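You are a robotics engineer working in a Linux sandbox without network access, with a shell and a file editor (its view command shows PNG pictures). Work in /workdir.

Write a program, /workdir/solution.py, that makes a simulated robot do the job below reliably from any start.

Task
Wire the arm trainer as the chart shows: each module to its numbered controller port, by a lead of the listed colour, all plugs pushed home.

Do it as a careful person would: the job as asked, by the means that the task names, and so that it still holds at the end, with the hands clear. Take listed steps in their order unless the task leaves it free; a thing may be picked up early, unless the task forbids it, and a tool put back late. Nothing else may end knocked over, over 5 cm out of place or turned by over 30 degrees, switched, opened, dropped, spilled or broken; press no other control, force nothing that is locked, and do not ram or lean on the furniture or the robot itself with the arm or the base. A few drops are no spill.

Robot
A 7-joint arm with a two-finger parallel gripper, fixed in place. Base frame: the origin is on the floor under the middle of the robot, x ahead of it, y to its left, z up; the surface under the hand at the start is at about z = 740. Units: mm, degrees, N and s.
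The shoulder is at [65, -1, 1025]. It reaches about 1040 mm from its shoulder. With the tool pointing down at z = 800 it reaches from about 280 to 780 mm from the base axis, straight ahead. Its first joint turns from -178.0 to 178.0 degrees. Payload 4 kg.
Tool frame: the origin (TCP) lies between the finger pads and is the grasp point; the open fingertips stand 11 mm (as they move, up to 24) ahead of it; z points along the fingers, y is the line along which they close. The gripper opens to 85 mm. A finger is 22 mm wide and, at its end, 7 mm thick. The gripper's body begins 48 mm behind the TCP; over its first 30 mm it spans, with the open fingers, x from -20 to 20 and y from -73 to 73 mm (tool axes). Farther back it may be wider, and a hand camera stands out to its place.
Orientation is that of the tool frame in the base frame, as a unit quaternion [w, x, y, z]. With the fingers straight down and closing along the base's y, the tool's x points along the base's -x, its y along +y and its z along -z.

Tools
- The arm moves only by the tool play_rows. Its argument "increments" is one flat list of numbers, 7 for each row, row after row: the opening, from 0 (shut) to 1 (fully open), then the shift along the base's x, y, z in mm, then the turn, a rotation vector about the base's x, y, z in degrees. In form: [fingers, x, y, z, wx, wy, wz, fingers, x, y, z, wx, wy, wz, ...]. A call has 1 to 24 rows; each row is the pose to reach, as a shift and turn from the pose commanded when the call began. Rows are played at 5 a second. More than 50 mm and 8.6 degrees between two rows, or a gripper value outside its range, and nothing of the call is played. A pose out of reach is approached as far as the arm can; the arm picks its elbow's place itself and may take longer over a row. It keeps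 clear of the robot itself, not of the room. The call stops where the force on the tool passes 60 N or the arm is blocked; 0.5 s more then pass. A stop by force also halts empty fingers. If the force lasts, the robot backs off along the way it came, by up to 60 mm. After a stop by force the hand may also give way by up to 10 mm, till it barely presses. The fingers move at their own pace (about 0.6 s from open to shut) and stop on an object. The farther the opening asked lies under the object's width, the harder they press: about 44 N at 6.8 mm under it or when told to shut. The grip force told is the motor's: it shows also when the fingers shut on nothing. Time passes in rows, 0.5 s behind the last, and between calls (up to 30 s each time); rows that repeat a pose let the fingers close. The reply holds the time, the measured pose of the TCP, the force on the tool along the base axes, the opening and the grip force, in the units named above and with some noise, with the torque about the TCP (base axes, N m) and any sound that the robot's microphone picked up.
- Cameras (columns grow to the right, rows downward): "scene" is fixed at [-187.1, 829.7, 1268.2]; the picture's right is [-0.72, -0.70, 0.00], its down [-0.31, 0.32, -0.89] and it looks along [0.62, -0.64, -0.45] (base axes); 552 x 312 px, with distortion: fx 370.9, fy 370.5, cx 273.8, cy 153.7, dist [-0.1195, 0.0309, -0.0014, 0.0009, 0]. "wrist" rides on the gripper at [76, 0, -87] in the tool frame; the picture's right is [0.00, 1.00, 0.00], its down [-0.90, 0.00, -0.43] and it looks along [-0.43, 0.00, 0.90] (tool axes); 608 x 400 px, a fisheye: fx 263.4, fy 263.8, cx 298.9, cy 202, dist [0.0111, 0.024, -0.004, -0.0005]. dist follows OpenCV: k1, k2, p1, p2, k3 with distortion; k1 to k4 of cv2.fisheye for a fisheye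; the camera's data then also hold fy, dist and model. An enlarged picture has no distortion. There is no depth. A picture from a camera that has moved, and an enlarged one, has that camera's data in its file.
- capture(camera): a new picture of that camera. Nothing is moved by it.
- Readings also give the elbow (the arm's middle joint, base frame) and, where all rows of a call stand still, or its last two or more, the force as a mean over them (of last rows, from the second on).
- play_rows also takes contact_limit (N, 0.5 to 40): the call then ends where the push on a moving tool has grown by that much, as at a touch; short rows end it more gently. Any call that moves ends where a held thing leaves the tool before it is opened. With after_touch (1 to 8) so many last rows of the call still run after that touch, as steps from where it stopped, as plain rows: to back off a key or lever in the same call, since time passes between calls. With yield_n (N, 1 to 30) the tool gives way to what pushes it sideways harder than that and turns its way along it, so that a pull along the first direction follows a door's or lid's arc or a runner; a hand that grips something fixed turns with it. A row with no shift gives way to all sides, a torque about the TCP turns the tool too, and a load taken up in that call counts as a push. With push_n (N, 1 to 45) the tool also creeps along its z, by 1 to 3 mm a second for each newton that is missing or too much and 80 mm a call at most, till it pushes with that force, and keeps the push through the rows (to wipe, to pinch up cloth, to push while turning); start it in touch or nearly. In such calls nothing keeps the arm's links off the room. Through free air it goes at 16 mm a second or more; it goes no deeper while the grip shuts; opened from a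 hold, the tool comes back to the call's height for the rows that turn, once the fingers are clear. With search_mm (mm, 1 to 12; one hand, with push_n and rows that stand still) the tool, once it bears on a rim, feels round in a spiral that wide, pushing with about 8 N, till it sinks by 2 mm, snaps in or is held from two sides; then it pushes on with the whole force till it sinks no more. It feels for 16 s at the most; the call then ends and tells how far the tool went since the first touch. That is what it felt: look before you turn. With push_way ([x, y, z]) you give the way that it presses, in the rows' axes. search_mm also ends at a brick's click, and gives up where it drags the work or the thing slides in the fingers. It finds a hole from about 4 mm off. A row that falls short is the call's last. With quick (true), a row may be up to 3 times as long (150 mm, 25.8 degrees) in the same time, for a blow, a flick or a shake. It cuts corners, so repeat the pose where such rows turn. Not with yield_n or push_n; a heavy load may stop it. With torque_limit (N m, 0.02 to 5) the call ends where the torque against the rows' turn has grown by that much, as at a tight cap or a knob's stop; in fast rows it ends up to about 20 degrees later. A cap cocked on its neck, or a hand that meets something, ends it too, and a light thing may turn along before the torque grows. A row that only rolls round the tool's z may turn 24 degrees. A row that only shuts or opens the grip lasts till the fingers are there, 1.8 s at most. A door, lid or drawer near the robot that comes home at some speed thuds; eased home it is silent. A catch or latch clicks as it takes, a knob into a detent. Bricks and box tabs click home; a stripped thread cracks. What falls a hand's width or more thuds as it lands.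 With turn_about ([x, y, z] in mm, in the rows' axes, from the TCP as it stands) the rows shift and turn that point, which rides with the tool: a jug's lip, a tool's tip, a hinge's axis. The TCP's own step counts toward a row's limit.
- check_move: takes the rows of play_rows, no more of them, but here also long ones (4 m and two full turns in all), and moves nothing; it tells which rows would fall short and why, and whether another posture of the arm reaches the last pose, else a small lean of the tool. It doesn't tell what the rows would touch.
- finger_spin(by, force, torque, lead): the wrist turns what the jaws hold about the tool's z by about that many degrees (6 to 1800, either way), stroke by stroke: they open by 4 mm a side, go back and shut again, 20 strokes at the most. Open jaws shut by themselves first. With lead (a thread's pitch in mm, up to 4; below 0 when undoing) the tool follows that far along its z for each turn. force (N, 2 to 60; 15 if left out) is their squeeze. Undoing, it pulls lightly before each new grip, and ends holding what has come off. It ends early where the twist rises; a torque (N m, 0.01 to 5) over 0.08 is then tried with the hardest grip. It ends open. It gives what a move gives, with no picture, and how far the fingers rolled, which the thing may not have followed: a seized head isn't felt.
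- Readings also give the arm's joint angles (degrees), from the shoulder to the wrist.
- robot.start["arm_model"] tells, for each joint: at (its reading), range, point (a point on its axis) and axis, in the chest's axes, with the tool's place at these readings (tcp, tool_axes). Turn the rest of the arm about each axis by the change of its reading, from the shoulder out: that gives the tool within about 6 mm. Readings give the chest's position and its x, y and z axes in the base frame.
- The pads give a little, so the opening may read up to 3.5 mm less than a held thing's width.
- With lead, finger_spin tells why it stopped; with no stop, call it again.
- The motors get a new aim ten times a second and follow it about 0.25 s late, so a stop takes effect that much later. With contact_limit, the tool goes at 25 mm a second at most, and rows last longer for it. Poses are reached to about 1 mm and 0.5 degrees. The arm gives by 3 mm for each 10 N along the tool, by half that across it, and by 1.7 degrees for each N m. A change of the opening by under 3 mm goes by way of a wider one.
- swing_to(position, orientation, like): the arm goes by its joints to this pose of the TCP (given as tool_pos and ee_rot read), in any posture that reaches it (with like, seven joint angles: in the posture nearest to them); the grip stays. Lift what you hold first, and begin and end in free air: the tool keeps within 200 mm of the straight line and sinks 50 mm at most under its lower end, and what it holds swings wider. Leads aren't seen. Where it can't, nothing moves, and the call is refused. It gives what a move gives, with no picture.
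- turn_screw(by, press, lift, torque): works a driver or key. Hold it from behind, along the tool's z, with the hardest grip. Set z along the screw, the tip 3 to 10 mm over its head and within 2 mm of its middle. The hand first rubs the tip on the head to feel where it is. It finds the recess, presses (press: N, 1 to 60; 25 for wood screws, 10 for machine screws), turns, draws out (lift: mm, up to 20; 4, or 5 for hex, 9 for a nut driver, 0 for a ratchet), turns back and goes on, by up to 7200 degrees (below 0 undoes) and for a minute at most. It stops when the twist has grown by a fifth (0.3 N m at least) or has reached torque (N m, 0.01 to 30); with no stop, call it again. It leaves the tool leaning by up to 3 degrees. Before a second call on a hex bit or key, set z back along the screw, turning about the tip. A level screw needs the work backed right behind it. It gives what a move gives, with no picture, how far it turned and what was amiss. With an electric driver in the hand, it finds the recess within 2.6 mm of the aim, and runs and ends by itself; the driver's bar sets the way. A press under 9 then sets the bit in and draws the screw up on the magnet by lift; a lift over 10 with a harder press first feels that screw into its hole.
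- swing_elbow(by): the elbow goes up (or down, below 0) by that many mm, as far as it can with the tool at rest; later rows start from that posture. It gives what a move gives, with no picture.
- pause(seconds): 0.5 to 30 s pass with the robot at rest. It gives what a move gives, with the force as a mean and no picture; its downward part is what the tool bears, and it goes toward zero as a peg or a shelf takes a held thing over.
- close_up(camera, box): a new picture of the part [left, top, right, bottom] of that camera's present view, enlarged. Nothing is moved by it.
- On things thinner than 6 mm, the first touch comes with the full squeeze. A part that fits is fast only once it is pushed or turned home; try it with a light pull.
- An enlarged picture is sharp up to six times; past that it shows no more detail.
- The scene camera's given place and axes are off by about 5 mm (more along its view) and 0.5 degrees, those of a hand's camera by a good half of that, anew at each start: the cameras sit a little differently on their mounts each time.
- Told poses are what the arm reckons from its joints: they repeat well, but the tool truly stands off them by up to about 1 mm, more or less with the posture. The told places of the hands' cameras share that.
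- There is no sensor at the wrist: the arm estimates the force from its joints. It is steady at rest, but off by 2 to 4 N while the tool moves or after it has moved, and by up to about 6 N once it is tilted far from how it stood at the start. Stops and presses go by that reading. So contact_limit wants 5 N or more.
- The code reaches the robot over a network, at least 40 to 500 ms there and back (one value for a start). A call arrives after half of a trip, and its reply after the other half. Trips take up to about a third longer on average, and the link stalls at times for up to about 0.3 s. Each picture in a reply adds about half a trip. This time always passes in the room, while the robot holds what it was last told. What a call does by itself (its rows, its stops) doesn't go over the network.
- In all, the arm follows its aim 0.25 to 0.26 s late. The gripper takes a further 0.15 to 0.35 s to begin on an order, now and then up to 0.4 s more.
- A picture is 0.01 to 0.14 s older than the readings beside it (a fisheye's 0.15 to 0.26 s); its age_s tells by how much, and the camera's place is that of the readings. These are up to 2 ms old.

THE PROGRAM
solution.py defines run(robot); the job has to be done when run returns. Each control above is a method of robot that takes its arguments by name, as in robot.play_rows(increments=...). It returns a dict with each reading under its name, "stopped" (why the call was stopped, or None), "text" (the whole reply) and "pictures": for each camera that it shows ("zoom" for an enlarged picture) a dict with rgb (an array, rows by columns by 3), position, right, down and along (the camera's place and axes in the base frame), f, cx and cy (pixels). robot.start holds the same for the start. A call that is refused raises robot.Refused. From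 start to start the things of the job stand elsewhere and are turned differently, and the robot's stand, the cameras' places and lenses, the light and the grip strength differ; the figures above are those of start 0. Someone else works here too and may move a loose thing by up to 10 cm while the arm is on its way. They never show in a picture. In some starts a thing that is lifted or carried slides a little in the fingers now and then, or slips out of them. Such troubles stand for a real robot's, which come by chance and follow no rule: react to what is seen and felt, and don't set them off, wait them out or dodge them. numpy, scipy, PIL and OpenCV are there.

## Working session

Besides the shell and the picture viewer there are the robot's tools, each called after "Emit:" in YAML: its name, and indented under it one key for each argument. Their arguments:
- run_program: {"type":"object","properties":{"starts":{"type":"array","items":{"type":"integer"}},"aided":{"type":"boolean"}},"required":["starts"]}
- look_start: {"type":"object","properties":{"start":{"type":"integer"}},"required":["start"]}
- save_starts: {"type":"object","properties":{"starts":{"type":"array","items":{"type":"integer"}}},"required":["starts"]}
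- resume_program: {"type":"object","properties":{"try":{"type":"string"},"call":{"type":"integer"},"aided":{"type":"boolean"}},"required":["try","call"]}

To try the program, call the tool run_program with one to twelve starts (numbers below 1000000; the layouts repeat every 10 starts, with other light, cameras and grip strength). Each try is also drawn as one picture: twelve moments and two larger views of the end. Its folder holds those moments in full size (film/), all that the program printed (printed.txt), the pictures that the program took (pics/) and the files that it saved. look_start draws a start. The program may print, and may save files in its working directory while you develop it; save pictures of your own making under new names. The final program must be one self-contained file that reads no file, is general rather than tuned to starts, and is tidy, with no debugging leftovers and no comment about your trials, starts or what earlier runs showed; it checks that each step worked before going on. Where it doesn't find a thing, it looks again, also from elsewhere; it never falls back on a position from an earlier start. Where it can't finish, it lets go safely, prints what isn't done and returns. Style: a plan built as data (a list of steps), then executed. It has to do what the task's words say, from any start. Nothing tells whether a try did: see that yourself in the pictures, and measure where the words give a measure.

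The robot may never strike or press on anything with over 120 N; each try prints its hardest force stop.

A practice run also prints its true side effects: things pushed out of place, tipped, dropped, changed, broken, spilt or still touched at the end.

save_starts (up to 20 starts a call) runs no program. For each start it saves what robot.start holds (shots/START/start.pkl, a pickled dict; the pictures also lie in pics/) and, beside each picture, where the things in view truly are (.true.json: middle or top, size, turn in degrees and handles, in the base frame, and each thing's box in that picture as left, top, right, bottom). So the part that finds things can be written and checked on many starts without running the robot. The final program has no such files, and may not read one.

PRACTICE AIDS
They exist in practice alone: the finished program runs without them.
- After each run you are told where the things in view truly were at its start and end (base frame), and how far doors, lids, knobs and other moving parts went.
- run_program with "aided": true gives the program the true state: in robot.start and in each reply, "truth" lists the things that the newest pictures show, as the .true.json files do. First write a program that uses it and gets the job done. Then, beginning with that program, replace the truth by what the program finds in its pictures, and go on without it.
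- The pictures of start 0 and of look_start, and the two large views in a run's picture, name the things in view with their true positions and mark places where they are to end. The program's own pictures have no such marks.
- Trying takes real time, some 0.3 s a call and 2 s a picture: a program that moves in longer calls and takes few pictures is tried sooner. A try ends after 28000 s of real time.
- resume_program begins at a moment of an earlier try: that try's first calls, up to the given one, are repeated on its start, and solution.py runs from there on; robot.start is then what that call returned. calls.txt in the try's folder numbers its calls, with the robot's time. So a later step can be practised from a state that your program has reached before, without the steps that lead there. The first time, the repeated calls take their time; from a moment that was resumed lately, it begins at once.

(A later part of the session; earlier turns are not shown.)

View /workdir/v/a.png

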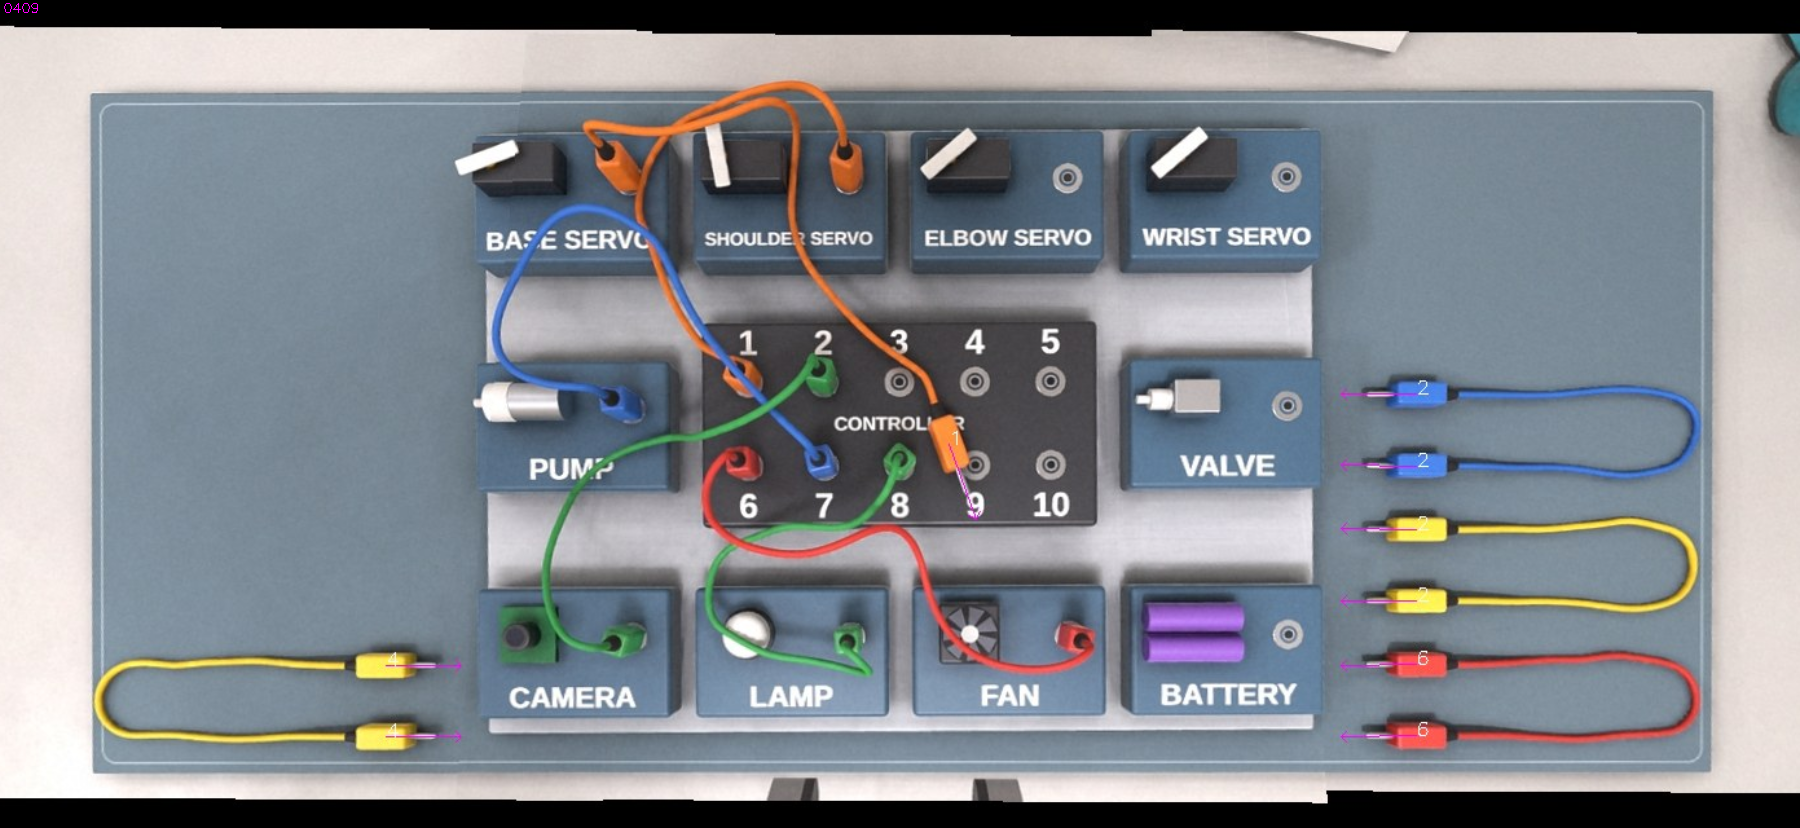

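Emit:
run_program:
  starts: [50,51,52,53,54,55,56,57,58,59]

```text
start 50: the program ran to its end; ended at 1612 s after 643 calls; force stops 0; side effects: none; picture: runs/020_start50/film.png
truly, at the start (base frame, mm): orange lead middle [334.0, 578.0, 753.0]; orange plug middle [386.0, 497.0, 756.0], turned -40.0 degrees; orange plug middle [413.0, 523.0, 756.0], turned -50.0 degrees; orange lead middle [894.0, 101.0, 753.0]; orange plug middle [815.0, 155.0, 756.0], turned -43.0 degrees; orange plug middle [842.0, 182.0, 756.0], turned -48.0 degrees; yellow lead middle [178.0, 428.0, 753.0]; yellow plug middle [230.0, 347.0, 756.0], turned -40.0 degrees; yellow plug middle [257.0, 373.0, 756.0], turned -50.0 degrees; yellow lead middle [738.0, -49.0, 753.0]; yellow plug middle [660.0, 5.0, 756.0], turned -43.0 degrees; yellow plug middle [687.0, 32.0, 756.0], turned -48.0 degrees; blue lead middle [386.0, 628.0, 753.0]; blue plug middle [437.0, 547.0, 756.0], turned -39.0 degrees; blue plug middle [465.0, 573.0, 756.0], turned -48.0 degrees; blue lead middle [790.0, 1.0, 753.0]
truly, at the end (base frame, mm): orange lead middle [533.0, 395.0, 807.0]; orange plug middle [500.0, 334.0, 790.0], turned -40.0 degrees; orange plug middle [609.0, 368.0, 790.0], turned -60.0 degrees; orange lead middle [503.0, 354.0, 829.0]; orange plug middle [553.0, 279.0, 790.0], turned -150.0 degrees; orange plug middle [532.0, 448.0, 791.0], turned 142.0 degrees; yellow lead middle [614.0, 286.0, 797.0]; yellow plug middle [605.0, 225.0, 790.0], turned -79.0 degrees; yellow plug middle [685.0, 289.0, 790.0], turned 118.0 degrees; yellow lead middle [676.0, 271.0, 840.0]; yellow plug middle [761.0, 209.0, 790.0], turned 51.0 degrees; yellow plug middle [578.0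, 251.0, 793.0], turned 80.0 degrees; blue lead middle [430.0, 301.0, 826.0]; blue plug middle [450.0, 367.0, 790.0], turned -36.0 degrees; blue plug middle [496.0, 277.0, 790.0], turned -50.0 degrees; blue lead middle [617.0, 195.0, 812.0]

start 51: the program ran to its end; ended at 1900 s after 755 calls; force stops 0; side effects: none; picture: runs/020_start51/film.png
truly, at the start (base frame, mm): orange lead middle [331.0, 567.0, 753.0]; orange plug middle [385.0, 487.0, 756.0], turned -39.0 degrees; orange plug middle [412.0, 514.0, 756.0], turned -48.0 degrees; orange lead middle [903.0, 103.0, 753.0]; orange plug middle [822.0, 156.0, 756.0], turned -41.0 degrees; yellow lead middle [179.0, 414.0, 753.0]; yellow plug middle [233.0, 334.0, 756.0], turned -39.0 degrees; yellow plug middle [260.0, 361.0, 756.0], turned -48.0 degrees; yellow lead middle [751.0, -51.0, 753.0]; yellow plug middle [670.0, 2.0, 756.0], turned -41.0 degrees; yellow plug middle [697.0, 29.0, 756.0], turned -47.0 degrees; blue lead middle [382.0, 618.0, 753.0]; blue plug middle [436.0, 538.0, 756.0], turned -38.0 degrees; blue plug middle [462.0, 565.0, 756.0], turned -47.0 degrees; blue lead middle [801.0, 1.0, 753.0]; blue plug middle [721.0, 53.0, 756.0], turned -40.0 degrees
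truly, at the end (base frame, mm): orange lead middle [538.0, 389.0, 808.0]; orange plug middle [503.0, 327.0, 790.0], turned -59.0 degrees; orange plug middle [611.0, 364.0, 790.0], turned -63.0 degrees; orange lead middle [502.0, 349.0, 825.0]; orange plug middle [557.0, 273.0, 790.0], turned -153.0 degrees; orange plug middle [533.0, 441.0, 792.0], turned 142.0 degrees; yellow lead middle [625.0, 279.0, 806.0]; yellow plug middle [611.0, 220.0, 790.0], turned -170.0 degrees; yellow plug middle [689.0, 286.0, 790.0], turned 118.0 degrees; yellow lead middle [666.0, 191.0, 824.0]; yellow plug middle [584.0, 247.0, 790.0], turned -129.0 degrees; yellow plug middle [768.0, 209.0, 790.0], turned -50.0 degrees; blue lead middle [476.0, 361.0, 826.0]; blue plug middle [452.0, 359.0, 790.0], turned -32.0 degrees; blue plug middle [501.0, 270.0, 790.0], turned -121.0 degrees; blue lead middle [614.0, 191.0, 821.0]

start 52: the program ran to its end; ended at 1490 s after 657 calls; force stops 2, the hardest at 60 N; side effects: none; picture: runs/020_start52/film.png
truly, at the start (base frame, mm): orange lead middle [367.0, 526.0, 753.0]; orange plug middle [424.0, 448.0, 756.0], turned -37.0 degrees; orange plug middle [449.0, 476.0, 756.0], turned -46.0 degrees; orange lead middle [954.0, 82.0, 753.0]; orange plug middle [872.0, 132.0, 756.0], turned -39.0 degrees; yellow lead middle [221.0, 368.0, 753.0]; yellow plug middle [277.0, 290.0, 756.0], turned -37.0 degrees; yellow plug middle [303.0, 318.0, 756.0], turned -46.0 degrees; yellow lead middle [807.0, -76.0, 753.0]; yellow plug middle [751.0, 1.0, 756.0], turned -45.0 degrees; blue lead middle [416.0, 579.0, 753.0]; blue plug middle [473.0, 501.0, 756.0], turned -36.0 degrees; blue plug middle [498.0, 529.0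, 756.0], turned -45.0 degrees; blue lead middle [856.0, -24.0, 753.0]; blue plug middle [774.0, 26.0, 756.0], turned -38.0 degrees; blue plug middle [800.0, 54.0, 756.0], turned -43.0 degrees
truly, at the end (base frame, mm): orange lead middle [567.0, 343.0, 809.0]; orange plug middle [650.0, 338.0, 790.0], turned -53.0 degrees; orange plug middle [549.0, 284.0, 790.0], turned -54.0 degrees; orange lead middle [557.0, 312.0, 819.0]; orange plug middle [561.0, 402.0, 790.0], turned -35.0 degrees; orange plug middle [611.0, 240.0, 790.0], turned 128.0 degrees; yellow lead middle [678.0, 255.0, 809.0]; yellow plug middle [673.0, 196.0, 790.0], turned -163.0 degrees; yellow plug middle [740.0, 273.0, 790.0], turned 135.0 degrees; yellow lead middle [870.0, 256.0, 783.0]; yellow plug middle [835.0, 210.0, 793.0], turned 54.0 degrees; yellow plug middle [835.0, 284.0, 746.0], turned 179.0 degrees; blue lead middle [523.0, 315.0, 833.0]; blue plug middle [494.0, 308.0, 790.0], turned -34.0 degrees; blue plug middle [556.0, 228.0, 790.0], turned -114.0 degrees; blue lead middle [892.0, -41.0, 753.0]
Not done: row 4 of the chart (yellow lead).
Not done: row 9 of the chart (blue lead).

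start 53: the program ran to its end; ended at 2111 s after 783 calls; force stops 0; side effects: none; picture: runs/020_start53/film.png
truly, at the start (base frame, mm): orange lead middle [389.0, 501.0, 753.0]; orange plug middle [443.0, 421.0, 756.0], turned -39.0 degrees; orange plug middle [470.0, 448.0, 756.0], turned -48.0 degrees; orange lead middle [961.0, 37.0, 753.0]; orange plug middle [881.0, 90.0, 756.0], turned -41.0 degrees; orange plug middle [908.0, 117.0, 756.0], turned -46.0 degrees; yellow lead middle [237.0, 347.0, 753.0]; yellow plug middle [291.0, 267.0, 756.0], turned -39.0 degrees; yellow plug middle [318.0, 294.0, 756.0], turned -48.0 degrees; yellow lead middle [809.0, -116.0, 753.0]; yellow plug middle [729.0, -64.0, 756.0], turned -41.0 degrees; yellow plug middle [756.0, -37.0, 756.0], turned -46.0 degrees; blue lead middle [440.0, 552.0, 753.0]; blue plug middle [494.0, 472.0, 756.0], turned -37.0 degrees; blue plug middle [520.0, 499.0, 756.0], turned -46.0 degrees; blue lead middle [860.0, -65.0, 753.0]
truly, at the end (base frame, mm): orange lead middle [598.0, 290.0, 810.0]; orange plug middle [675.0, 261.0, 790.0], turned -79.0 degrees; orange plug middle [564.0, 236.0, 790.0], turned -68.0 degrees; orange lead middle [577.0, 260.0, 816.0]; orange plug middle [605.0, 346.0, 790.0], turned -60.0 degrees; orange plug middle [612.0, 177.0, 790.0], turned 115.0 degrees; yellow lead middle [679.0, 176.0, 806.0]; yellow plug middle [660.0, 118.0, 790.0], turned -175.0 degrees; yellow plug middle [744.0, 176.0, 790.0], turned 110.0 degrees; yellow lead middle [739.0, 119.0, 819.0]; yellow plug middle [636.0, 148.0, 790.0], turned -48.0 degrees; yellow plug middle [814.0, 91.0, 790.0], turned -53.0 degrees; blue lead middle [492.0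, 207.0, 826.0]; blue plug middle [516.0, 273.0, 790.0], turned -42.0 degrees; blue plug middle [555.0, 180.0, 790.0], turned -46.0 degrees; blue lead middle [640.0, 73.0, 811.0]

start 54: the program ran to its end; ended at 1840 s after 852 calls; force stops 0; side effects: none; picture: runs/020_start54/film.png
truly, at the start (base frame, mm): orange lead middle [376.0, 476.0, 753.0]; orange plug middle [430.0, 396.0, 756.0], turned -39.0 degrees; orange plug middle [457.0, 423.0, 756.0], turned -48.0 degrees; orange lead middle [946.0, 10.0, 753.0]; orange plug middle [866.0, 63.0, 756.0], turned -41.0 degrees; orange plug middle [893.0, 90.0, 756.0], turned -47.0 degrees; yellow lead middle [224.0, 323.0, 753.0]; yellow plug middle [278.0, 243.0, 756.0], turned -39.0 degrees; yellow plug middle [304.0, 270.0, 756.0], turned -48.0 degrees; yellow lead middle [794.0, -143.0, 753.0]; yellow plug middle [714.0, -90.0, 756.0], turned -41.0 degrees; yellow plug middle [741.0, -63.0, 756.0], turned -47.0 degrees; blue lead middle [427.0, 527.0, 753.0]; blue plug middle [481.0, 447.0, 756.0], turned -38.0 degrees; blue plug middle [508.0, 474.0, 756.0], turned -47.0 degrees; blue lead middle [845.0, -92.0, 753.0]
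truly, at the end (base frame, mm): orange lead middle [598.0, 216.0, 812.0]; orange plug middle [636.0, 263.0, 790.0], turned 116.0 degrees; orange plug middle [527.0, 230.0, 790.0], turned -65.0 degrees; orange lead middle [533.0, 259.0, 841.0]; orange plug middle [579.0, 175.0, 790.0], turned 108.0 degrees; orange plug middle [560.0, 343.0, 790.0], turned 113.0 degrees; yellow lead middle [665.0, 127.0, 797.0]; yellow plug middle [631.0, 119.0, 790.0], turned 143.0 degrees; yellow plug middle [711.0, 183.0, 790.0], turned 126.0 degrees; yellow lead middle [694.0, 149.0, 828.0]; yellow plug middle [604.0, 146.0, 792.0], turned 110.0 degrees; yellow plug middle [787.0, 103.0, 790.0], turned -42.0 degrees; blue lead middle [535.0, 256.0, 819.0]; blue plug middle [477.0, 264.0, 790.0], turned -104.0 degrees; blue plug middle [522.0, 174.0, 790.0], turned -125.0 degrees; blue lead middle [652.0, 81.0, 809.0]

start 55: the program ran to its end; ended at 1484 s after 683 calls; force stops 0; side effects: none; picture: runs/020_start55/film.png
truly, at the start (base frame, mm): orange lead middle [329.0, 499.0, 753.0]; orange plug middle [383.0, 419.0, 756.0], turned -39.0 degrees; orange plug middle [410.0, 446.0, 756.0], turned -48.0 degrees; orange lead middle [901.0, 35.0, 753.0]; orange plug middle [820.0, 87.0, 756.0], turned -41.0 degrees; orange plug middle [847.0, 114.0, 756.0], turned -47.0 degrees; yellow lead middle [177.0, 346.0, 753.0]; yellow plug middle [231.0, 266.0, 756.0], turned -39.0 degrees; yellow plug middle [258.0, 293.0, 756.0], turned -48.0 degrees; yellow lead middle [749.0, -119.0, 753.0]; yellow plug middle [668.0, -66.0, 756.0], turned -41.0 degrees; yellow plug middle [695.0, -39.0, 756.0], turned -47.0 degrees; blue lead middle [380.0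, 550.0, 753.0]; blue plug middle [434.0, 470.0, 756.0], turned -38.0 degrees; blue plug middle [461.0, 497.0, 756.0], turned -47.0 degrees; blue lead middle [799.0, -67.0, 753.0]
truly, at the end (base frame, mm): orange lead middle [526.0, 314.0, 811.0]; orange plug middle [609.0, 296.0, 790.0], turned -62.0 degrees; orange plug middle [501.0, 259.0, 790.0], turned -61.0 degrees; orange lead middle [502.0, 282.0, 826.0]; orange plug middle [555.0, 206.0, 790.0], turned -161.0 degrees; orange plug middle [531.0, 373.0, 790.0], turned 144.0 degrees; yellow lead middle [617.0, 211.0, 800.0]; yellow plug middle [609.0, 152.0, 790.0], turned -79.0 degrees; yellow plug middle [687.0, 218.0, 790.0], turned 118.0 degrees; yellow lead middle [671.0, 161.0, 806.0]; yellow plug middle [765.0, 141.0, 790.0], turned 129.0 degrees; yellow plug middle [582.0, 179.0, 790.0], turned 9.0 degrees; blue lead middle [436.0, 222.0, 819.0]; blue plug middle [450.0, 291.0, 790.0], turned -35.0 degrees; blue plug middle [498.0, 202.0, 790.0], turned -51.0 degrees; blue lead middle [637.0, 132.0, 820.0]

start 56: the program ran to its end; ended at 1576 s after 655 calls; force stops 0; side effects: none; picture: runs/020_start56/film.png
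truly, at the start (base frame, mm): orange lead middle [404.0, 486.0, 753.0]; orange plug middle [458.0, 407.0, 756.0], turned -39.0 degrees; orange plug middle [485.0, 434.0, 756.0], turned -48.0 degrees; orange lead middle [977.0, 24.0, 753.0]; orange plug middle [897.0, 76.0, 756.0], turned -41.0 degrees; orange plug middle [923.0, 104.0, 756.0], turned -46.0 degrees; yellow lead middle [253.0, 333.0, 753.0]; yellow plug middle [307.0, 253.0, 756.0], turned -39.0 degrees; yellow plug middle [334.0, 280.0, 756.0], turned -48.0 degrees; yellow lead middle [826.0, -130.0, 753.0]; yellow plug middle [772.0, -50.0, 756.0], turned -46.0 degrees; blue lead middle [455.0, 538.0, 753.0]; blue plug middle [509.0, 458.0, 756.0], turned -37.0 degrees; blue plug middle [536.0, 485.0, 756.0], turned -46.0 degrees; blue lead middle [876.0, -79.0, 753.0]; blue plug middle [796.0, -26.0, 756.0], turned -40.0 degrees
truly, at the end (base frame, mm): orange lead middle [653.0, 240.0, 815.0]; orange plug middle [685.0, 284.0, 790.0], turned 118.0 degrees; orange plug middle [577.0, 247.0, 790.0], turned -63.0 degrees; orange lead middle [587.0, 267.0, 841.0]; orange plug middle [607.0, 361.0, 790.0], turned -53.0 degrees; orange plug middle [631.0, 193.0, 790.0], turned -160.0 degrees; yellow lead middle [695.0, 194.0, 813.0]; yellow plug middle [685.0, 140.0, 790.0], turned -169.0 degrees; yellow plug middle [763.0, 206.0, 790.0], turned 129.0 degrees; yellow lead middle [761.0, 187.0, 839.0]; yellow plug middle [842.0, 129.0, 790.0], turned 61.0 degrees; yellow plug middle [658.0, 167.0, 790.0], turned 41.0 degrees; blue lead middle [580.0, 277.0, 828.0]; blue plug middle [526.0, 279.0, 790.0], turned -111.0 degrees; blue plug middle [575.0, 190.0, 790.0], turned -122.0 degrees; blue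 lead middle [682.0, 121.0, 821.0]

start 57: the program ran to its end; ended at 1595 s after 709 calls; force stops 0; side effects: none; picture: runs/020_start57/film.png
truly, at the start (base frame, mm): orange lead middle [403.0, 499.0, 753.0]; orange plug middle [457.0, 419.0, 756.0], turned -38.0 degrees; orange plug middle [484.0, 446.0, 756.0], turned -48.0 degrees; orange lead middle [976.0, 37.0, 753.0]; orange plug middle [896.0, 90.0, 756.0], turned -41.0 degrees; orange plug middle [923.0, 117.0, 756.0], turned -46.0 degrees; yellow lead middle [252.0, 345.0, 753.0]; yellow plug middle [306.0, 265.0, 756.0], turned -38.0 degrees; yellow plug middle [333.0, 292.0, 756.0], turned -48.0 degrees; yellow lead middle [825.0, -117.0, 753.0]; yellow plug middle [745.0, -65.0, 756.0], turned -41.0 degrees; yellow plug middle [771.0, -37.0, 756.0], turned -46.0 degrees; blue lead middle [453.0, 550.0, 753.0]; blue plug middle [508.0, 471.0, 756.0], turned -37.0 degrees; blue plug middle [534.0, 498.0, 756.0], turned -46.0 degrees; blue lead middle [876.0, -65.0, 753.0]
truly, at the end (base frame, mm): orange lead middle [606.0, 318.0, 810.0]; orange plug middle [684.0, 297.0, 790.0], turned -81.0 degrees; orange plug middle [576.0, 259.0, 790.0], turned -62.0 degrees; orange lead middle [584.0, 291.0, 821.0]; orange plug middle [605.0, 374.0, 790.0], turned -51.0 degrees; orange plug middle [630.0, 206.0, 791.0], turned 118.0 degrees; yellow lead middle [699.0, 220.0, 811.0]; yellow plug middle [684.0, 153.0, 790.0], turned -119.0 degrees; yellow plug middle [762.0, 220.0, 790.0], turned -131.0 degrees; yellow lead middle [751.0, 145.0, 805.0]; yellow plug middle [657.0, 180.0, 790.0], turned 161.0 degrees; yellow plug middle [841.0, 143.0, 790.0], turned 47.0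 degrees; blue lead middle [549.0, 294.0, 820.0]; blue plug middle [525.0, 291.0, 790.0], turned -40.0 degrees; blue plug middle [574.0, 203.0, 790.0], turned -121.0 degrees; blue lead middle [702.0, 90.0, 806.0]

start 58: the program ran to its end; ended at 1769 s after 835 calls; force stops 0; side effects: none; picture: runs/020_start58/film.png
truly, at the start (base frame, mm): orange lead middle [326.0, 500.0, 753.0]; orange plug middle [382.0, 422.0, 756.0], turned -37.0 degrees; orange plug middle [408.0, 449.0, 756.0], turned -47.0 degrees; orange lead middle [909.0, 51.0, 753.0]; orange plug middle [828.0, 101.0, 756.0], turned -40.0 degrees; orange plug middle [854.0, 129.0, 756.0], turned -45.0 degrees; yellow lead middle [179.0, 343.0, 753.0]; yellow plug middle [234.0, 264.0, 756.0], turned -37.0 degrees; yellow plug middle [260.0, 292.0, 756.0], turned -47.0 degrees; yellow lead middle [762.0, -107.0, 753.0]; yellow plug middle [680.0, -56.0, 756.0], turned -40.0 degrees; yellow plug middle [706.0, -28.0, 756.0], turned -45.0 degrees; blue lead middle [376.0, 552.0, 753.0]; blue plug middle [432.0, 474.0, 756.0], turned -36.0 degrees; blue plug middle [458.0, 502.0, 756.0], turned -45.0 degrees; blue lead middle [811.0, -54.0, 753.0]
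truly, at the end (base frame, mm): orange lead middle [563.0, 279.0, 804.0]; orange plug middle [516.0, 220.0, 790.0], turned -71.0 degrees; orange plug middle [628.0, 240.0, 790.0], turned -73.0 degrees; orange lead middle [552.0, 222.0, 816.0]; orange plug middle [563.0, 328.0, 793.0], turned 133.0 degrees; orange plug middle [561.0, 159.0, 790.0], turned -172.0 degrees; yellow lead middle [628.0, 154.0, 808.0]; yellow plug middle [606.0, 98.0, 790.0], turned -180.0 degrees; yellow plug middle [693.0, 151.0, 790.0], turned 105.0 degrees; yellow lead middle [809.0, 37.0, 786.0]; yellow plug middle [841.0, 13.0, 762.0], turned -10.0 degrees; yellow plug middle [759.0, 62.0, 792.0], turned -88.0 degrees; blue lead middle [443.0, 195.0, 828.0]; blue plug middle [470.0, 260.0, 790.0], turned -41.0 degrees; blue plug middle [504.0, 165.0, 790.0], turned -51.0 degrees; blue lead middle [829.0, -70.0, 753.0]
Not done: row 4 of the chart (yellow lead).
Not done: row 9 of the chart (blue lead).

start 59: the program ran to its end; ended at 1632 s after 665 calls; force stops 0; side effects: none; picture: runs/020_start59/film.png
truly, at the start (base frame, mm): orange lead middle [322.0, 567.0, 753.0]; orange plug middle [377.0, 488.0, 756.0], turned -38.0 degrees; orange plug middle [403.0, 515.0, 756.0], turned -47.0 degrees; orange lead middle [899.0, 110.0, 753.0]; orange plug middle [818.0, 162.0, 756.0], turned -41.0 degrees; orange plug middle [844.0, 189.0, 756.0], turned -46.0 degrees; yellow lead middle [172.0, 412.0, 753.0]; yellow plug middle [227.0, 333.0, 756.0], turned -38.0 degrees; yellow plug middle [253.0, 360.0, 756.0], turned -47.0 degrees; yellow lead middle [749.0, -45.0, 753.0]; yellow plug middle [668.0, 6.0, 756.0], turned -41.0 degrees; yellow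 plug middle [694.0, 34.0, 756.0], turned -46.0 degrees; blue lead middle [372.0, 619.0, 753.0]; blue plug middle [427.0, 540.0, 756.0], turned -37.0 degrees; blue plug middle [453.0, 567.0, 756.0], turned -46.0 degrees; blue lead middle [799.0, 7.0, 753.0]
truly, at the end (base frame, mm): orange lead middle [532.0, 396.0, 806.0]; orange plug middle [497.0, 329.0, 790.0], turned -61.0 degrees; orange plug middle [604.0, 367.0, 790.0], turned -61.0 degrees; orange lead middle [500.0, 350.0, 833.0]; orange plug middle [551.0, 276.0, 790.0], turned -161.0 degrees; orange plug middle [525.0, 443.0, 793.0], turned 145.0 degrees; yellow lead middle [617.0, 282.0, 810.0]; yellow plug middle [606.0, 224.0, 790.0], turned -169.0 degrees; yellow plug middle [683.0, 291.0, 790.0], turned 119.0 degrees; yellow lead middle [665.0, 202.0, 815.0]; yellow plug middle [579.0, 250.0, 790.0], turned 51.0 degrees; yellow plug middle [762.0, 214.0, 790.0], turned 40.0 degrees; blue lead middle [429.0, 292.0, 827.0]; blue plug middle [445.0, 361.0, 790.0], turned -36.0 degrees; blue plug middle [495.0, 273.0, 790.0], turned -41.0 degrees; blue lead middle [617.0, 195.0, 824.0]
```

```bash
cd /workdir && cp -r src src_v6 && python dev/summ.py '020_start5[0-4]' | cut -c1-1100
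```

```text
020_start50
  23@45s row8 : P25(-276,-53,h0)g5 lay(50,12,h16) I12/176.! SWING49 P55(39,-28,h28)g11 I4/146.!
  75@173s row6 : P77(-276,-19,h-0)g5 lay(-305,-46,h-179) I0/6.! P104(-299,-41,h179)g10 I14/-4.!
  125@295s row1 : P127(-276,53,h0)g7 lay(-296,-71,h-164) I1/6.! P154(-298,-62,h-165)g10 I13/-14.!
  175@417s row7 : P177(-276,124,h0)g9 lay(-357,21,h-164) I18/6.! SWING199 P205(-352,23,h159)g11 I2/-4n.!
  225@541s row2 : P227(274,53,h180)g27 lay(-267,122,h56) put(-398,-73,h-134) P246(-270,120,h91)g10 lay(-364,-73,h-164) I10/6.! SWING268 P274(-347,-97,h-169)g7 I3/6.!
  295@737s row3 : P297(273,125,h180)g22 lay(-267,121,h56) put(-398,-74,h-134) P317(-275,107,h95)g10 lay(-340,4,h-149) I11/6.! P345(-325,-6,h-175)g5 I5/-14.!
  366@927s row5 : P368(-276,-126,h1)g5 lay(303,67,h-14) I15/166.! P395(296,48,h-8)g16 I9/-34.!
  415@1051s row10: P417(275,-163,h180)g18 lay(277,109,h76) I16/-44.! SWING440 P446(241,114,h59)g74 put(393,-152,h-14) P460(392,-149,h-42)g4 I8/116.!
  480@1222s row4 : P482(274,-92,h178)g18 lay(370,136,h16) I17/-84.! SWING505 P511(266,86,h9)g15 OPENING514 I7/-4nxnxn.!
  544@1370s row9 : P546(274,-19,h-180)g34 lay(-278,-141,h-74) put(-351,114,h106) P566(-355,116,h85)g10 lay(378,128,h31) I19/-74.! SWING588 P594(294,74,h9)g10 I6/-74xxxxx.!
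  END cpu 118.09 real 3709.34 t 1610.4
020_start51
  23@44s row8 : P25(-276,-54,h0)g5 lay(59,3,h60) I12/-175.! SWING47 UNPLUG51 <56 pop> lay(-263,-81,h-165) I12/-5.! P81(-235,-70,h-174)g27 put(42,20,h15) UNPLUG94 <99 pop> lay(51,11,h15) I12/175.! P124(19,-36,h70)g19 I4/145.! SWING141
  145@366s row6 : P147(-276,18,h0)g5 lay(-306,-73,h-165) I0/15.! P173(-306,-73,h-150)g16 I14/-5.!
  194@485s row1 : P196(-276,52,h0)g10 lay(-305,63,h180) I1/-15.! P223(-320,75,h151)g13 I13/-15n.! SWING240
  244@622s row7 : P246(-276,124,h1)g12 lay(-356,29,h-165) I18/15n.! P274(-348,31,h155)g11 I2/-75.!
  295@748s row2 : P297(274,53,h180)g27 lay(-264,111,h55) put(-400,-81,h-135) P317(-266,102,h89)g10 lay(-365,-48,h180) I10/-15.! P344(-351,-67,h142)g19 I3/-25.!
  365@936s row3 : P367(274,125,h179)g22 lay(-264,111,h55) put(-400,-81,h-135) P387(-269,98,h90)g11 lay(-365,71,h180) I11/5.! SWING409 P415(-340,55,h156)g4 I5/-15.!
  436@1128s row5 : P438(-276,-127,h1)g5 lay(322,111,h-0) I15/165.! SWING460 P466(283,95,h16)g15 I9/-35.!
  486@1257s row10: P488(275,-164,h-180)g18 lay(297,85,h30) I8/-85nxnxnxnxnxn.! P541(242,55,h0)g41 put(255,94,h90) SWING550 P556(255,94,h58)g17 I16/-35.!
  576@1462s row4 : P578(274,-53,h-180)g34 lay(-260,-141,h-65) put(-382,122,h105) P597(-380,127,h126)g5 lay(373,76,h-0) I17/175.! SWING619 P625(338,76,h21)g5 I7/165nxnxnxnxnxnxnx I7/-85.!
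  686@1714s row9 : P688(274,-19,h180)g34 lay(-260,-141,h-65) put(-382,122,h105) P707(-262,-118,h-45)g9 lay(373,127,h30) I19/-85.! SWING729 P735(324,106,h25)g10 I6/-75.!
  END cpu 132.32 real 4404.51 t 1898.1
020_start52
  23@38s row8 : P25(-275,-53,h-0)g5 lay(60,1,h58) I12/-177.! SWING47 P53(27,-51,h76)g17 I4/143.!
  73@149s row6 : P75(-275,19,h0)g5 lay(-308,-45,h178) I0/3.! P102(-314,-49,h-160)g11 I14/-7.!
  123@259s row1 : P125(-276,91,h0)g5 lay(-303,74,h178) I1/-17.! P151(-305,62,h-175)g5 I13/-17.!
  172@366s row7 : P174(-275,125,h0)g7 lay(-362,68,h178) I18/3.! P201(-354,66,h148)g11 I2/-77n.!
  222@480s row2 : P224(275,53,h180)g20 lay(-267,140,h58) put(-393,-59,h-152) P244(-390,-57,h-155)g5 lay(-360,-77,h-167) I10/-17.! P271(-361,-97,h-164)g5 I3/-7.!
  292@651s row3 : P294(275,124,h-180)g108 lay(-259,148,h58) put(-384,-51,h-152) SWING308 P314(-381,-50,h-161)g5 lay(42,1,h-32) I11/-177xnxnxnxn.! P363(39,-1,h-34)g5 I5/-17.!
  383@847s row5 : P385(-275,-126,h0)g5 lay(309,84,h-2) I15/173.! SWING407 P413(265,72,h10)g16 I9/-37.!
  433@965s row10: P435(275,-163,h-180)g28 lay(-389,-130,h-117) put(-268,106,h43) P455(-268,107,h32)g5 lay(300,92,h28) I8/-87.! P482(251,58,h3)g16 I16/-47.! SWING499
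  503@1139s row4 : P505(275,-54,h180)g20 lay(-274,143,h63) put(-395,-93,h-137) P525(-279,133,h40)g5 lay(376,64,h-2) I17/173.! SWING547 P553(299,45,h32)g5 <559 pop, thud st> **559 a move was stopped: stopped in row 24: t** UNSEATED565 P567(44,-6,h24)g5 **572 the yellow plug isn't made out in the fi** put(129,-210,h-15) **574 in letting go something is in the hand's** SWING578 P584(309,-64,h62)g0 lay(362,127,h25) **590 something is in the hand's way** put(375,74,h10) SHORT592 SWING599 **605 the yellow plug isn't where it was** P613(396,48,h47)g5 OVER613 lay(382,79,h6) <619 thud stopped> **619 a move was stopped: stopped in row 8: th** **627 the yellow plug isn't where it was** **635 the yellow plug isn't where it was** **643 the yellow plug isn't where it was** **651 the yellow plug isn't where it was** ABORT
020_start53
  23@45s row8 : P25(-275,-53,h-0)g5 lay(-264,-81,h-165) I12/-5.! P51(-247,-83,h-169)g34 put(42,20,h15) SWING61 P67(41,28,h21)g10 OPENING70 I4/135.!
  87@207s row6 : P89(-275,19,h0)g5 lay(-306,-72,h-165) I0/5.! P115(-298,-71,h-159)g11 I14/-25.!
  136@327s row1 : P138(-275,91,h-0)g5 lay(-306,64,h180) I1/-15.! SWING160 P166(-307,50,h177)g12 I13/-25.!
  187@458s row7 : P189(-276,125,h0)g7 lay(-357,30,h-165) I18/5.! P216(-353,31,h159)g11 I2/5n.!
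  237@584s row2 : P239(274,53,h180)g20 lay(-273,148,h60) put(-391,-55,h-150) P259(-390,-56,h-155)g5 lay(-357,-55,h180) I10/-15.! P287(-364,-81,h-174)g7 I3/-5.!
  308@783s row3 : P310(274,125,h180)g108 lay(-264,139,h60) put(-383,-64,h-150) SWING324 P330(-381,-66,h-165)g5 lay(50,11,h-30) I11/175.! P358(47,12,h-28)g5 I5/-15.!
  378@969s row5 : P380(-276,-126,h0)g5 lay(314,86,h-0) I15/165.! SWING402 P408(256,74,h13)g16 I9/-35.!
  430@1106s row10: P432(274,-163,h-180)g28 lay(-393,-134,h-115) put(-280,105,h45) P452(-280,107,h34)g5 lay(297,86,h30) I8/-85.! SWING474 P480(251,50,h4)g48 put(254,94,h90) P494(256,94,h57)g17 I16/-45.!
  514@1351s row4 : P516(274,-92,h-179)g76 lay(-396,-132,h-115) put(-272,131,h45) P537(-273,131,h41)g0 lay(365,136,h15) I17/-75.! SWING559 P565(258,89,h13)g10 **568 the fingers landed on something** P576(257,91,h16)g11 **579 the fingers landed on something** P587(257,92,h16)g48 put(330,-68,h-30) UNPLUG599 <605 pop> **609 a cable has caught on the hand** P617(301,3,h-32)g2 lay(361,-31,h-24) I17/-179.! P644(319,-37,h-141)g106 put(282,-90,h-54) P658(283,-90,h-89)g71 put(323,-77,h-39) P672(322,-78,h-64)g14 I7/-89 I7/-179n.!
  698@1861s row9 : P700(256,31,h-174)g84 lay(-388,-138,h-114) put(-269,127,h36) SWING716 P722(-270,127,h31)g2 lay(339,188,h51) I19/-89.! SWING745 P751(282,122,h40)g11 **754 the fingers landed on something** P762(281,122,h40)g11 I6/-89n.!
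  END cpu 157.90 real 4379.76 t 2108.8
020_start54
  23@37s row8 : P25(-276,-53,h0)g10 lay(60,3,h60) I12/-175.! SWING47 UNPLUG51 <56 pop> lay(-263,-64,h180) I12/5.! P81(-234,-57,h178)g34 put(51,11,h45) P95(42,33,h-10)g5 I4/135.!
  115@247s row6 : P117(-276,19,h0)g10 lay(-297,-47,h180) I0/5.! P145(-306,-56,h-171)g15 I14/-5x.! SWING170
  174@362s row1 : P176(-275,91,h0)g5 lay(-305,63,h180) I1/-15x.! P208(-309,48,h-176)g5 I13/165.! SWING225
  229@477s row7 : P231(-275,125,h0)g0 lay(-347,122,h150) I18/-55.! SWING253 P259(-347,116,h140)g10 I2/-75.!
  280@590s row2 : P282(274,53,h180)g20 lay(-273,147,h60) put(-391,-56,h-150) P302(-273,135,h98)g10 lay(-280,71,h180) I3/-5nx.! P334(-295,71,h-176)g0 I10/-175.! SWING353
  357@762s row3 : P359(276,125,h180)g22 lay(-272,147,h60) put(-390,-56,h-150) P379(-279,119,h98)g15 lay(-365,71,h180) I11/-25.! SWING401 P407(-350,74,h-180)g10 I5/-25.!
  434@938s row5 : P436(-275,-126,h0)g5 lay(314,103,h-0) I15/175.! SWING458 P464(285,94,h16)g10 I9/-75.!
  484@1055s row10: P486(274,-163,h180)g28 lay(-258,-99,h-60) put(-390,131,h150) P505(-250,-86,h-35)g7 lay(297,86,h30) I8/-85.! SWING527 P533(259,70,h14)g16 I16/-45.!
  553@1223s row4 : P555(275,-91,h-180)g35 lay(265,137,h105) put(339,-143,h-45) SWING570 P576(293,135,h103)g6 lay(373,77,h-0) I17/175.! SWING598 P604(321,69,h13)g55 OPENING607 OPENING610 **610 the fingers didn't close on the plug alo** P618(262,85,h108)g0 OPENING621 I7/-35.! HOOKED636 HOOKED641 HOOKED646 HOOKED651 HOOKED656 HOOKED663 **665 a cable has caught on the hand** HOOKED669 HOOKED674 HOOKED679 HOOKED684 HOOKED689 SHORT690 HOOKED695 <698 pop> UNSEATED701 UNPLUG701 <706 pop> lay(380,161,h17) I17/-173.! P730(335,174,h29)g2 I7/-23nxn. SWEEP752n.!
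  776@1656s row9 : P778(284,48,h-178)g27 lay(-307,-132,h-73) put(-383,122,h107) SWING795 P801(-382,123,h109)g10 lay(346,160,h47) I19/-73.! P830(266,109,h65)g17 I6/-83n.! SWING848 ABORT
```

```bash
cd /workdir && python dev/summ.py '020_start5[5-9]' | cut -c1-1100
```

```text
020_start55
  23@37s row8 : P25(-275,-53,h0)g7 lay(43,2,h30) I12/-175.! SWING47 P53(7,-40,h82)g19 I4/145.!
  73@150s row6 : P75(-276,19,h0)g7 lay(-306,-72,h-165) I0/15.! P102(-306,-71,h-151)g16 I14/-15.!
  123@259s row1 : P125(-275,90,h0)g10 lay(-305,64,h180) I1/-15.! P152(-306,51,h176)g12 I13/-15.!
  173@367s row7 : P175(-275,124,h0)g7 lay(-356,30,h-165) I18/5.! SWING197 P203(-352,34,h160)g12 I2/-5n.!
  224@477s row2 : P226(274,52,h180)g27 lay(-263,145,h55) put(-399,-47,h-135) P245(-280,150,h95)g10 lay(-279,72,h180) I3/5.! P272(-267,53,h146)g16 I10/-175.! SWING289
  293@635s row3 : P295(277,124,h180)g20 lay(-263,145,h55) put(-399,-46,h-135) P314(-277,134,h95)g11 lay(-364,72,h180) I11/5.! P341(-338,56,h157)g6 I5/-25.!
  361@791s row5 : P363(-276,-126,h0)g5 lay(314,68,h-15) I15/165.! SWING385 P391(300,61,h-4)g15 I9/-35.!
  411@898s row10: P413(275,-164,h-180)g28 lay(282,136,h105) put(355,-144,h-45) SWING428 P434(292,119,h79)g5 lay(373,-145,h-0) I16/155.! P461(338,-165,h-0)g12 I8/155n.!
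  481@1064s row4 : P483(274,-55,h180)g42 lay(277,127,h115) put(398,-137,h-45) P503(318,34,h114)g8 lay(374,76,h-0) I17/175.! P530(323,58,h12)g6 I7/-5nxnxnxnxnxnxnx I7/-35nxnxn.!
  600@1286s row9 : P602(272,17,h179)g27 lay(262,96,h115) put(373,-145,h-45) P624(266,89,h89)g5 lay(365,135,h30) I19/-65n.! P650(273,66,h44)g4 **653 the fingers landed on something** SWING656 P662(270,66,h42)g18 I6/-85n.! SWING679
  END cpu 118.35 real 3418.77 t 1483.2
020_start56
  23@39s row8 : P25(-275,-53,h0)g5 lay(-264,-80,h-165) I12/-5.! P51(-248,-82,h-171)g34 put(42,19,h15) SWING61 P67(41,28,h22)g10 OPENING70 I4/135.!
  90@187s row6 : P92(-276,19,h0)g5 lay(-306,-71,h-165) I0/5.! P118(-300,-70,h-160)g11 I14/-25.!
  139@295s row1 : P141(-276,91,h-0)g5 lay(-306,64,h180) I1/-15.! SWING163 P169(-306,52,h177)g12 I13/165.!
  189@408s row7 : P191(-276,124,h0)g7 lay(-347,124,h150) I18/-65.! SWING213 P219(-347,116,h139)g10 I2/-75.!
  240@526s row2 : P242(274,54,h180)g20 lay(-273,148,h60) put(-391,-54,h-150) P262(-390,-54,h-154)g5 lay(-357,-55,h180) I10/-15.! P289(-369,-77,h-176)g7 I3/-5.!
  310@699s row3 : P312(274,124,h180)g110 lay(-272,148,h60) put(-391,-55,h-150) SWING327 P333(-390,-55,h-162)g5 lay(42,2,h-30) I11/175.! P360(53,12,h-26)g16 I5/-25.!
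  380@873s row5 : P382(-276,-126,h0)g5 lay(305,77,h-0) I15/175.! SWING404 P410(250,64,h7)g15 I9/-35.!
  430@992s row10: P432(275,-163,h180)g28 lay(-394,-134,h-115) put(-280,106,h45) P452(-280,107,h33)g5 lay(297,85,h30) I8/-85.! SWING474 P480(251,43,h0)g56 OVER480 put(254,94,h90) P494(256,94,h58)g17 I16/-45.!
  514@1211s row4 : P516(274,-92,h180)g76 lay(-396,-131,h-115) put(-271,131,h45) P537(-272,130,h41)g0 lay(373,127,h15) I17/-75.! SWING559 P565(281,92,h12)g10 I7/-95n.!
  586@1403s row9 : P588(274,-20,h-180)g106 lay(-258,140,h60) put(-392,-89,h-150) SWING602 P608(-266,125,h88)g10 lay(365,135,h30) I19/-85.! P635(318,106,h-3)g12 I6/-85n.!
  END cpu 120.56 real 3691.90 t 1575.5
020_start57 SWING13
  24@42s row8 : P26(-275,-52,h0)g7 lay(51,11,h14) I12/174.! SWING48 P54(29,-33,h30)g10 I4/134.!
  74@151s row6 : P76(-275,19,h0)g7 lay(-306,-70,h-166) I0/14xx I0/-36xx I0/104.! P128(-296,-90,h-167)g17 I14/-16.! SWING146
  150@291s row1 : P152(-275,91,h-0)g10 lay(-305,65,h179) I1/-16.! P179(-305,52,h176)g12 I13/-36.!
  200@403s row7 : P202(-276,125,h0)g7 lay(-365,23,h-166) I18/4.! P229(-360,23,h165)g6 I2/-76xx.!
  260@526s row2 : P262(276,52,h180)g20 lay(-256,141,h59) put(-391,-87,h-151) P282(-265,125,h87)g10 lay(-366,-78,h-166) I10/-26.! SWING304 P310(-353,-96,h-171)g7 I3/-6.! SWING328
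  332@701s row3 : P334(275,123,h180)g110 lay(-257,141,h59) put(-392,-87,h-151) SWING348 P354(-388,-86,h-153)g10 lay(42,2,h-31) I11/174.! P381(39,2,h-33)g5 I5/-16.!
  401@864s row5 : P403(-275,-126,h0)g5 lay(324,126,h14) I15/-86.! P430(241,85,h9)g50 put(297,66,h29) P444(300,79,h9)g10 I9/-76.!
  464@1011s row10: P466(275,-164,h-180)g28 lay(-393,-132,h-116) put(-279,107,h44) P486(-279,108,h34)g5 lay(380,-138,h-1) I16/154.! SWING508 P514(354,-153,h17)g5 I8/154.!
  534@1178s row4 : P536(275,-92,h180)g35 lay(-259,-141,h-71) put(-355,133,h119) P555(-258,-121,h-56)g9 lay(375,125,h14) I17/-86.! P582(315,98,h-5)g19 I7/-156.!
  603@1344s row9 : P605(276,-20,h180)g27 lay(-394,-132,h-116) put(-279,107,h44) SWING620 P626(-279,106,h40)g5 lay(366,133,h29) I19/-76.! P653(277,75,h11)g10 **656 the fingers landed on something** P664(275,75,h5)g5 **667 the fingers landed on something** P675(270,75,h4)g52 put(371,-147,h-31) P689(366,-144,h-35)g5 I6/-86.!
  END cpu 129.66 real 3596.47 t 1594.2
020_start58
  23@40s row8 : P25(-276,-53,h0)g5 lay(51,10,h43) I12/-177.! SWING47 P53(20,-35,h72)g19 I4/143.!
  73@156s row6 : P75(-276,19,h0)g5 lay(-307,-48,h178) I0/3.! SWING96 P102(-308,-52,h-174)g15 I14/-7.! SWING120
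  124@268s row1 : P126(-276,52,h0)g5 lay(-304,71,h178) I1/-17.! P152(-326,101,h-175)g11 OVER152 I13/-17.!
  173@377s row7 : P175(-276,124,h0)g7 lay(-363,64,h178) I18/3.! P202(-350,66,h148)g12 I2/3n.!
  224@493s row2 : P226(276,53,h180)g27 lay(-392,-80,h-122) put(-268,120,h28) P247(-263,110,h47)g6 lay(-331,12,h148) I10/-27.! SWING271 P277(-314,12,h153)g16 I3/3.!
  299@676s row3 : P301(274,123,h-180)g110 lay(-261,146,h58) put(-384,-54,h-152) SWING315 P321(-384,-56,h-163)g10 lay(-356,38,h-167) I11/3nxn.! P355(-349,8,h-163)g7 I5/-17.. <379 pop> I5/13.. I5/-27.. **421 the plug doesn't go in** put(-349,8,h-163) P435(-280,39,h107)g19 I5/-27.!
  455@1003s row5 : P457(-276,-126,h-0)g5 lay(307,70,h-17) I15/163.! SWING481 P487(264,65,h7)g16 I9/-37.!
  507@1131s row10: P509(274,-163,h-180)g28 lay(276,138,h103) put(343,-144,h-47) SWING524 P530(289,118,h76)g5 lay(291,87,h43) I8/-87.! P560(244,67,h2)g15 I16/-37.! SWING577
  581@1317s row4 : P583(275,-91,h-180)g35 lay(265,124,h113) put(369,-119,h-47) SWING598 P604(287,109,h137)g8 lay(376,84,h-2) I17/173.! SWING625 P631(332,63,h9)g17 I7/-67n. SWEEP649n. SWEEP663n. SWEEP677n. SWEEP691 I7/-177n. SWEEP710n. SWEEP725n. SWEEP740n. SWEEP754 I7/-177n. SWEEP774n. SWEEP788n. SWEEP802n. SWEEP817 **823 the plug doesn't go in** put(332,63,h9) ABORT
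020_start59
  23@44s row8 : P25(-276,-53,h-0)g5 lay(51,10,h14) I12/174.! SWING47 P53(39,-29,h27)g11 I4/144.!
  73@165s row6 : P75(-275,19,h0)g5 lay(-307,-68,h-166) I0/14.! P104(-307,-70,h-151)g16 I14/-6.!
  125@286s row1 : P127(-275,53,h-0)g5 lay(-304,67,h179) I1/-16.! P154(-318,73,h157)g12 I13/-16.!
  175@405s row7 : P177(-276,125,h0)g7 lay(-365,26,h-166) I18/4.! P204(-358,27,h163)g10 I2/4n.!
  224@518s row2 : P226(275,52,h180)g27 lay(-400,-81,h-126) put(-262,109,h44) SWING241 P247(-256,98,h47)g5 lay(-331,8,h149) I10/-26.! SWING269 P275(-321,7,h156)g15 I3/4.!
  295@700s row3 : P297(275,124,h180)g110 lay(-289,127,h64) put(-392,-84,h-136) SWING314 P320(-292,109,h105)g10 lay(-364,77,h179) I11/4.! P347(-342,65,h153)g6 I5/-26.!
  367@887s row5 : P369(-276,-126,h-0)g5 lay(316,115,h-1) I15/164.! SWING393 P399(292,107,h20)g15 I9/-36.!
  419@1012s row10: P421(274,-164,h180)g18 lay(298,82,h29) I8/-86.! P449(241,52,h-1)g41 put(256,91,h89) SWING458 P464(256,90,h57)g10 I16/-36.!
  484@1174s row4 : P486(274,-54,h-180)g34 lay(-257,-143,h-61) put(-397,111,h119) P505(-402,102,h109)g10 lay(374,88,h-1) I17/174.! SWING527 P534(314,109,h-48)g25 put(320,-80,h-46) P552(318,-47,h-75)g34 put(278,-71,h-46) P568(275,-67,h-69)g9 I7/-176n.!
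  589@1438s row9 : P591(274,-20,h-179)g34 lay(-285,-146,h-76) put(-355,136,h104) P613(-282,-97,h-48)g14 lay(367,131,h29) I19/-86.! SWING637 P643(315,104,h22)g5 I6/-76.!
  END cpu 132.15 real 3527.65 t 1630.7
```

```bash
cd /workdir && cat > dev/push.py <<'E'
import re,sys,glob
for f in sorted(glob.glob(f'/workdir/runs/{sys.argv[1]}/log.txt')):
    cur=None; buf=[]
    for l in open(f):
        m=re.match(r'\[(\d+)\] insert (\d+) ',l)
        if m: cur=m[2]
        if '] depth' in l: buf=[l.split()[2]]
        if '] push' in l: k=l.split(); buf.append(f"{k[2][0]} {k[3]} F{k[4][1:]}{k[5]}{k[6][:-1]}")
        if '] relaxed' in l and cur in sys.argv[2:]: print(f[18:-8],l.split()[0],'I'+cur,' | '.join(buf), 'relaxed',l.split()[2])
E
python dev/push.py '020*' 11 7 | cut -c1-150; grep -h relaxed runs/020*/log.txt | awk '{print int($3*2)/2}' | sort -n | uniq -c
```

```text
start50 [336] I11 8.39 | T 14.70 F-3.4,-0.3,17.6 | T 14.70 F-4.9,-2.5,26.2 relaxed 14.59
start50 [537] I7 8.25 | F 13.80 F-1.6,-1.4,24.3 | T 15.15 F-2.5,-1.4,31.0 relaxed 15.25
start51 [405] I11 8.28 | T 12.90 F-4.4,-2.4,18.3 | T 14.12 F-4.7,-1.0,24.4 relaxed 13.84
start51 [679] I7 7.81 | T 14.26 F-5.3,-2.6,25.7 | T 14.46 F-6.6,-6.0,35.5 relaxed 14.23
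start52 [354] I11 8.03 | T 14.07 F-3.1,-0.9,16.2 | T 14.12 F-6.0,-2.0,23.1 relaxed 14.10
start53 [349] I11 8.49 | T 14.10 F-5.8,-0.4,12.0 | T 14.29 F-7.6,-2.2,19.9 relaxed 14.11
start53 [691] I7 8.17 | T 14.45 F-2.5,4.3,17.6 | T 14.73 F-5.3,1.7,28.3 relaxed 14.69
start54 [397] I11 8.24 | T 14.23 F1.7,-0.5,12.0 | T 14.30 F-3.0,-2.2,19.9 relaxed 14.27
start54 [631] I7 7.82 | T 14.66 F-3.2,-0.6,13.6 | T 14.86 F-6.5,-1.1,21.6 relaxed 14.86
start54 [749] I7 7.51 | F 11.28 F-6.7,-0.6,15.6 | F 13.56 F-6.8,-1.7,24.3 relaxed 13.42
start54 [763] I7 9.16 | F 13.74 F-6.7,-0.7,17.8 | T 14.71 F-10.0,-1.9,29.5 relaxed 14.62
start55 [332] I11 8.50 | T 14.35 F0.1,-1.1,13.9 | T 14.36 F-1.1,-3.0,22.8 relaxed 14.38
start55 [593] I7 8.65 | T 14.64 F0.6,-0.4,16.7 | T 14.66 F-1.8,-1.7,26.0 relaxed 14.67
start56 [351] I11 6.20 | T 14.28 F-3.5,-2.0,9.2 | T 14.29 F-7.3,-4.3,17.6 relaxed 14.31
start56 [578] I7 7.66 | T 14.31 F-4.5,-1.3,10.8 | T 14.38 F-7.5,-1.6,19.1 relaxed 14.43
start57 [372] I11 8.14 | T 14.33 F-1.5,-3.6,18.7 | T 14.44 F-3.8,-6.1,27.3 relaxed 14.39
start57 [596] I7 6.31 | T 12.84 F-1.5,-0.8,14.0 | T 14.30 F-3.7,-1.3,19.4 relaxed 14.22
start58 [346] I11 8.47 | T 14.23 F-6.6,-3.3,16.9 | T 14.20 F-7.0,-5.6,24.4 relaxed 14.05
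start58 [646] I7 11.54 | F 14.85 F-3.2,-1.2,11.7 | F 15.53 F-2.9,0.2,19.4 relaxed 15.15
start58 [660] I7 10.78 | F 14.37 F-4.2,-0.9,11.6 | F 15.40 F-5.2,0.5,20.6 relaxed 15.02
start58 [674] I7 12.15 | F 14.86 F-5.4,-1.5,11.6 | F 15.36 F-2.6,-0.4,18.0 relaxed 15.01
start58 [688] I7 11.82 | F 14.60 F-4.7,-0.5,13.0 | F 14.66 F-6.1,-0.1,22.2 relaxed 14.62
start58 [707] I7 9.92 | F 13.37 F0.2,-3.0,15.8 | F 14.63 F1.1,-2.3,26.2 relaxed 15.47
start58 [721] I7 9.51 | F 14.39 F-0.4,-4.7,18.2 | F 14.49 F-2.4,-2.7,30.9 relaxed 12.38
start58 [736] I7 10.02 | F 14.38 F-1.5,-4.5,21.0 | F 14.63 F-4.3,-2.8,33.1 relaxed 12.11
start58 [751] I7 10.33 | F 14.27 F-0.9,-2.8,16.5 | F 14.65 F-1.6,-0.2,24.9 relaxed 14.45
start58 [771] I7 11.12 | F 14.54 F-0.8,-4.0,14.6 | F 15.33 F-2.5,-2.8,24.3 relaxed 14.99
start58 [785] I7 10.53 | F 13.82 F-1.8,-2.9,16.8 | F 20.35 F3.2,-1.3,14.9 relaxed 20.01
start58 [799] I7 8.28 | F 14.99 F-1.1,-2.8,20.7 | F 20.63 F2.6,-0.8,18.4 relaxed 20.49
start58 [813] I7 6.43 | F 13.97 F1.2,-4.1,20.5 | F 16.75 F0.2,-5.2,25.0 relaxed 11.87
start59 [338] I11 8.66 | T 13.68 F-1.8,-4.1,18.6 | T 14.49 F-2.5,-6.3,25.7 relaxed 14.14
start59 [582] I7 8.75 | T 14.85 F-4.8,-2.8,14.8 | T 14.98 F-7.8,-3.8,24.2 relaxed 15.06
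      1 11.5
      6 12
      2 12.5
      3 13
     19 13.5
     70 14
     77 14.5
     26 15
     10 15.5
      1 16
      1 18.5
      3 20
```

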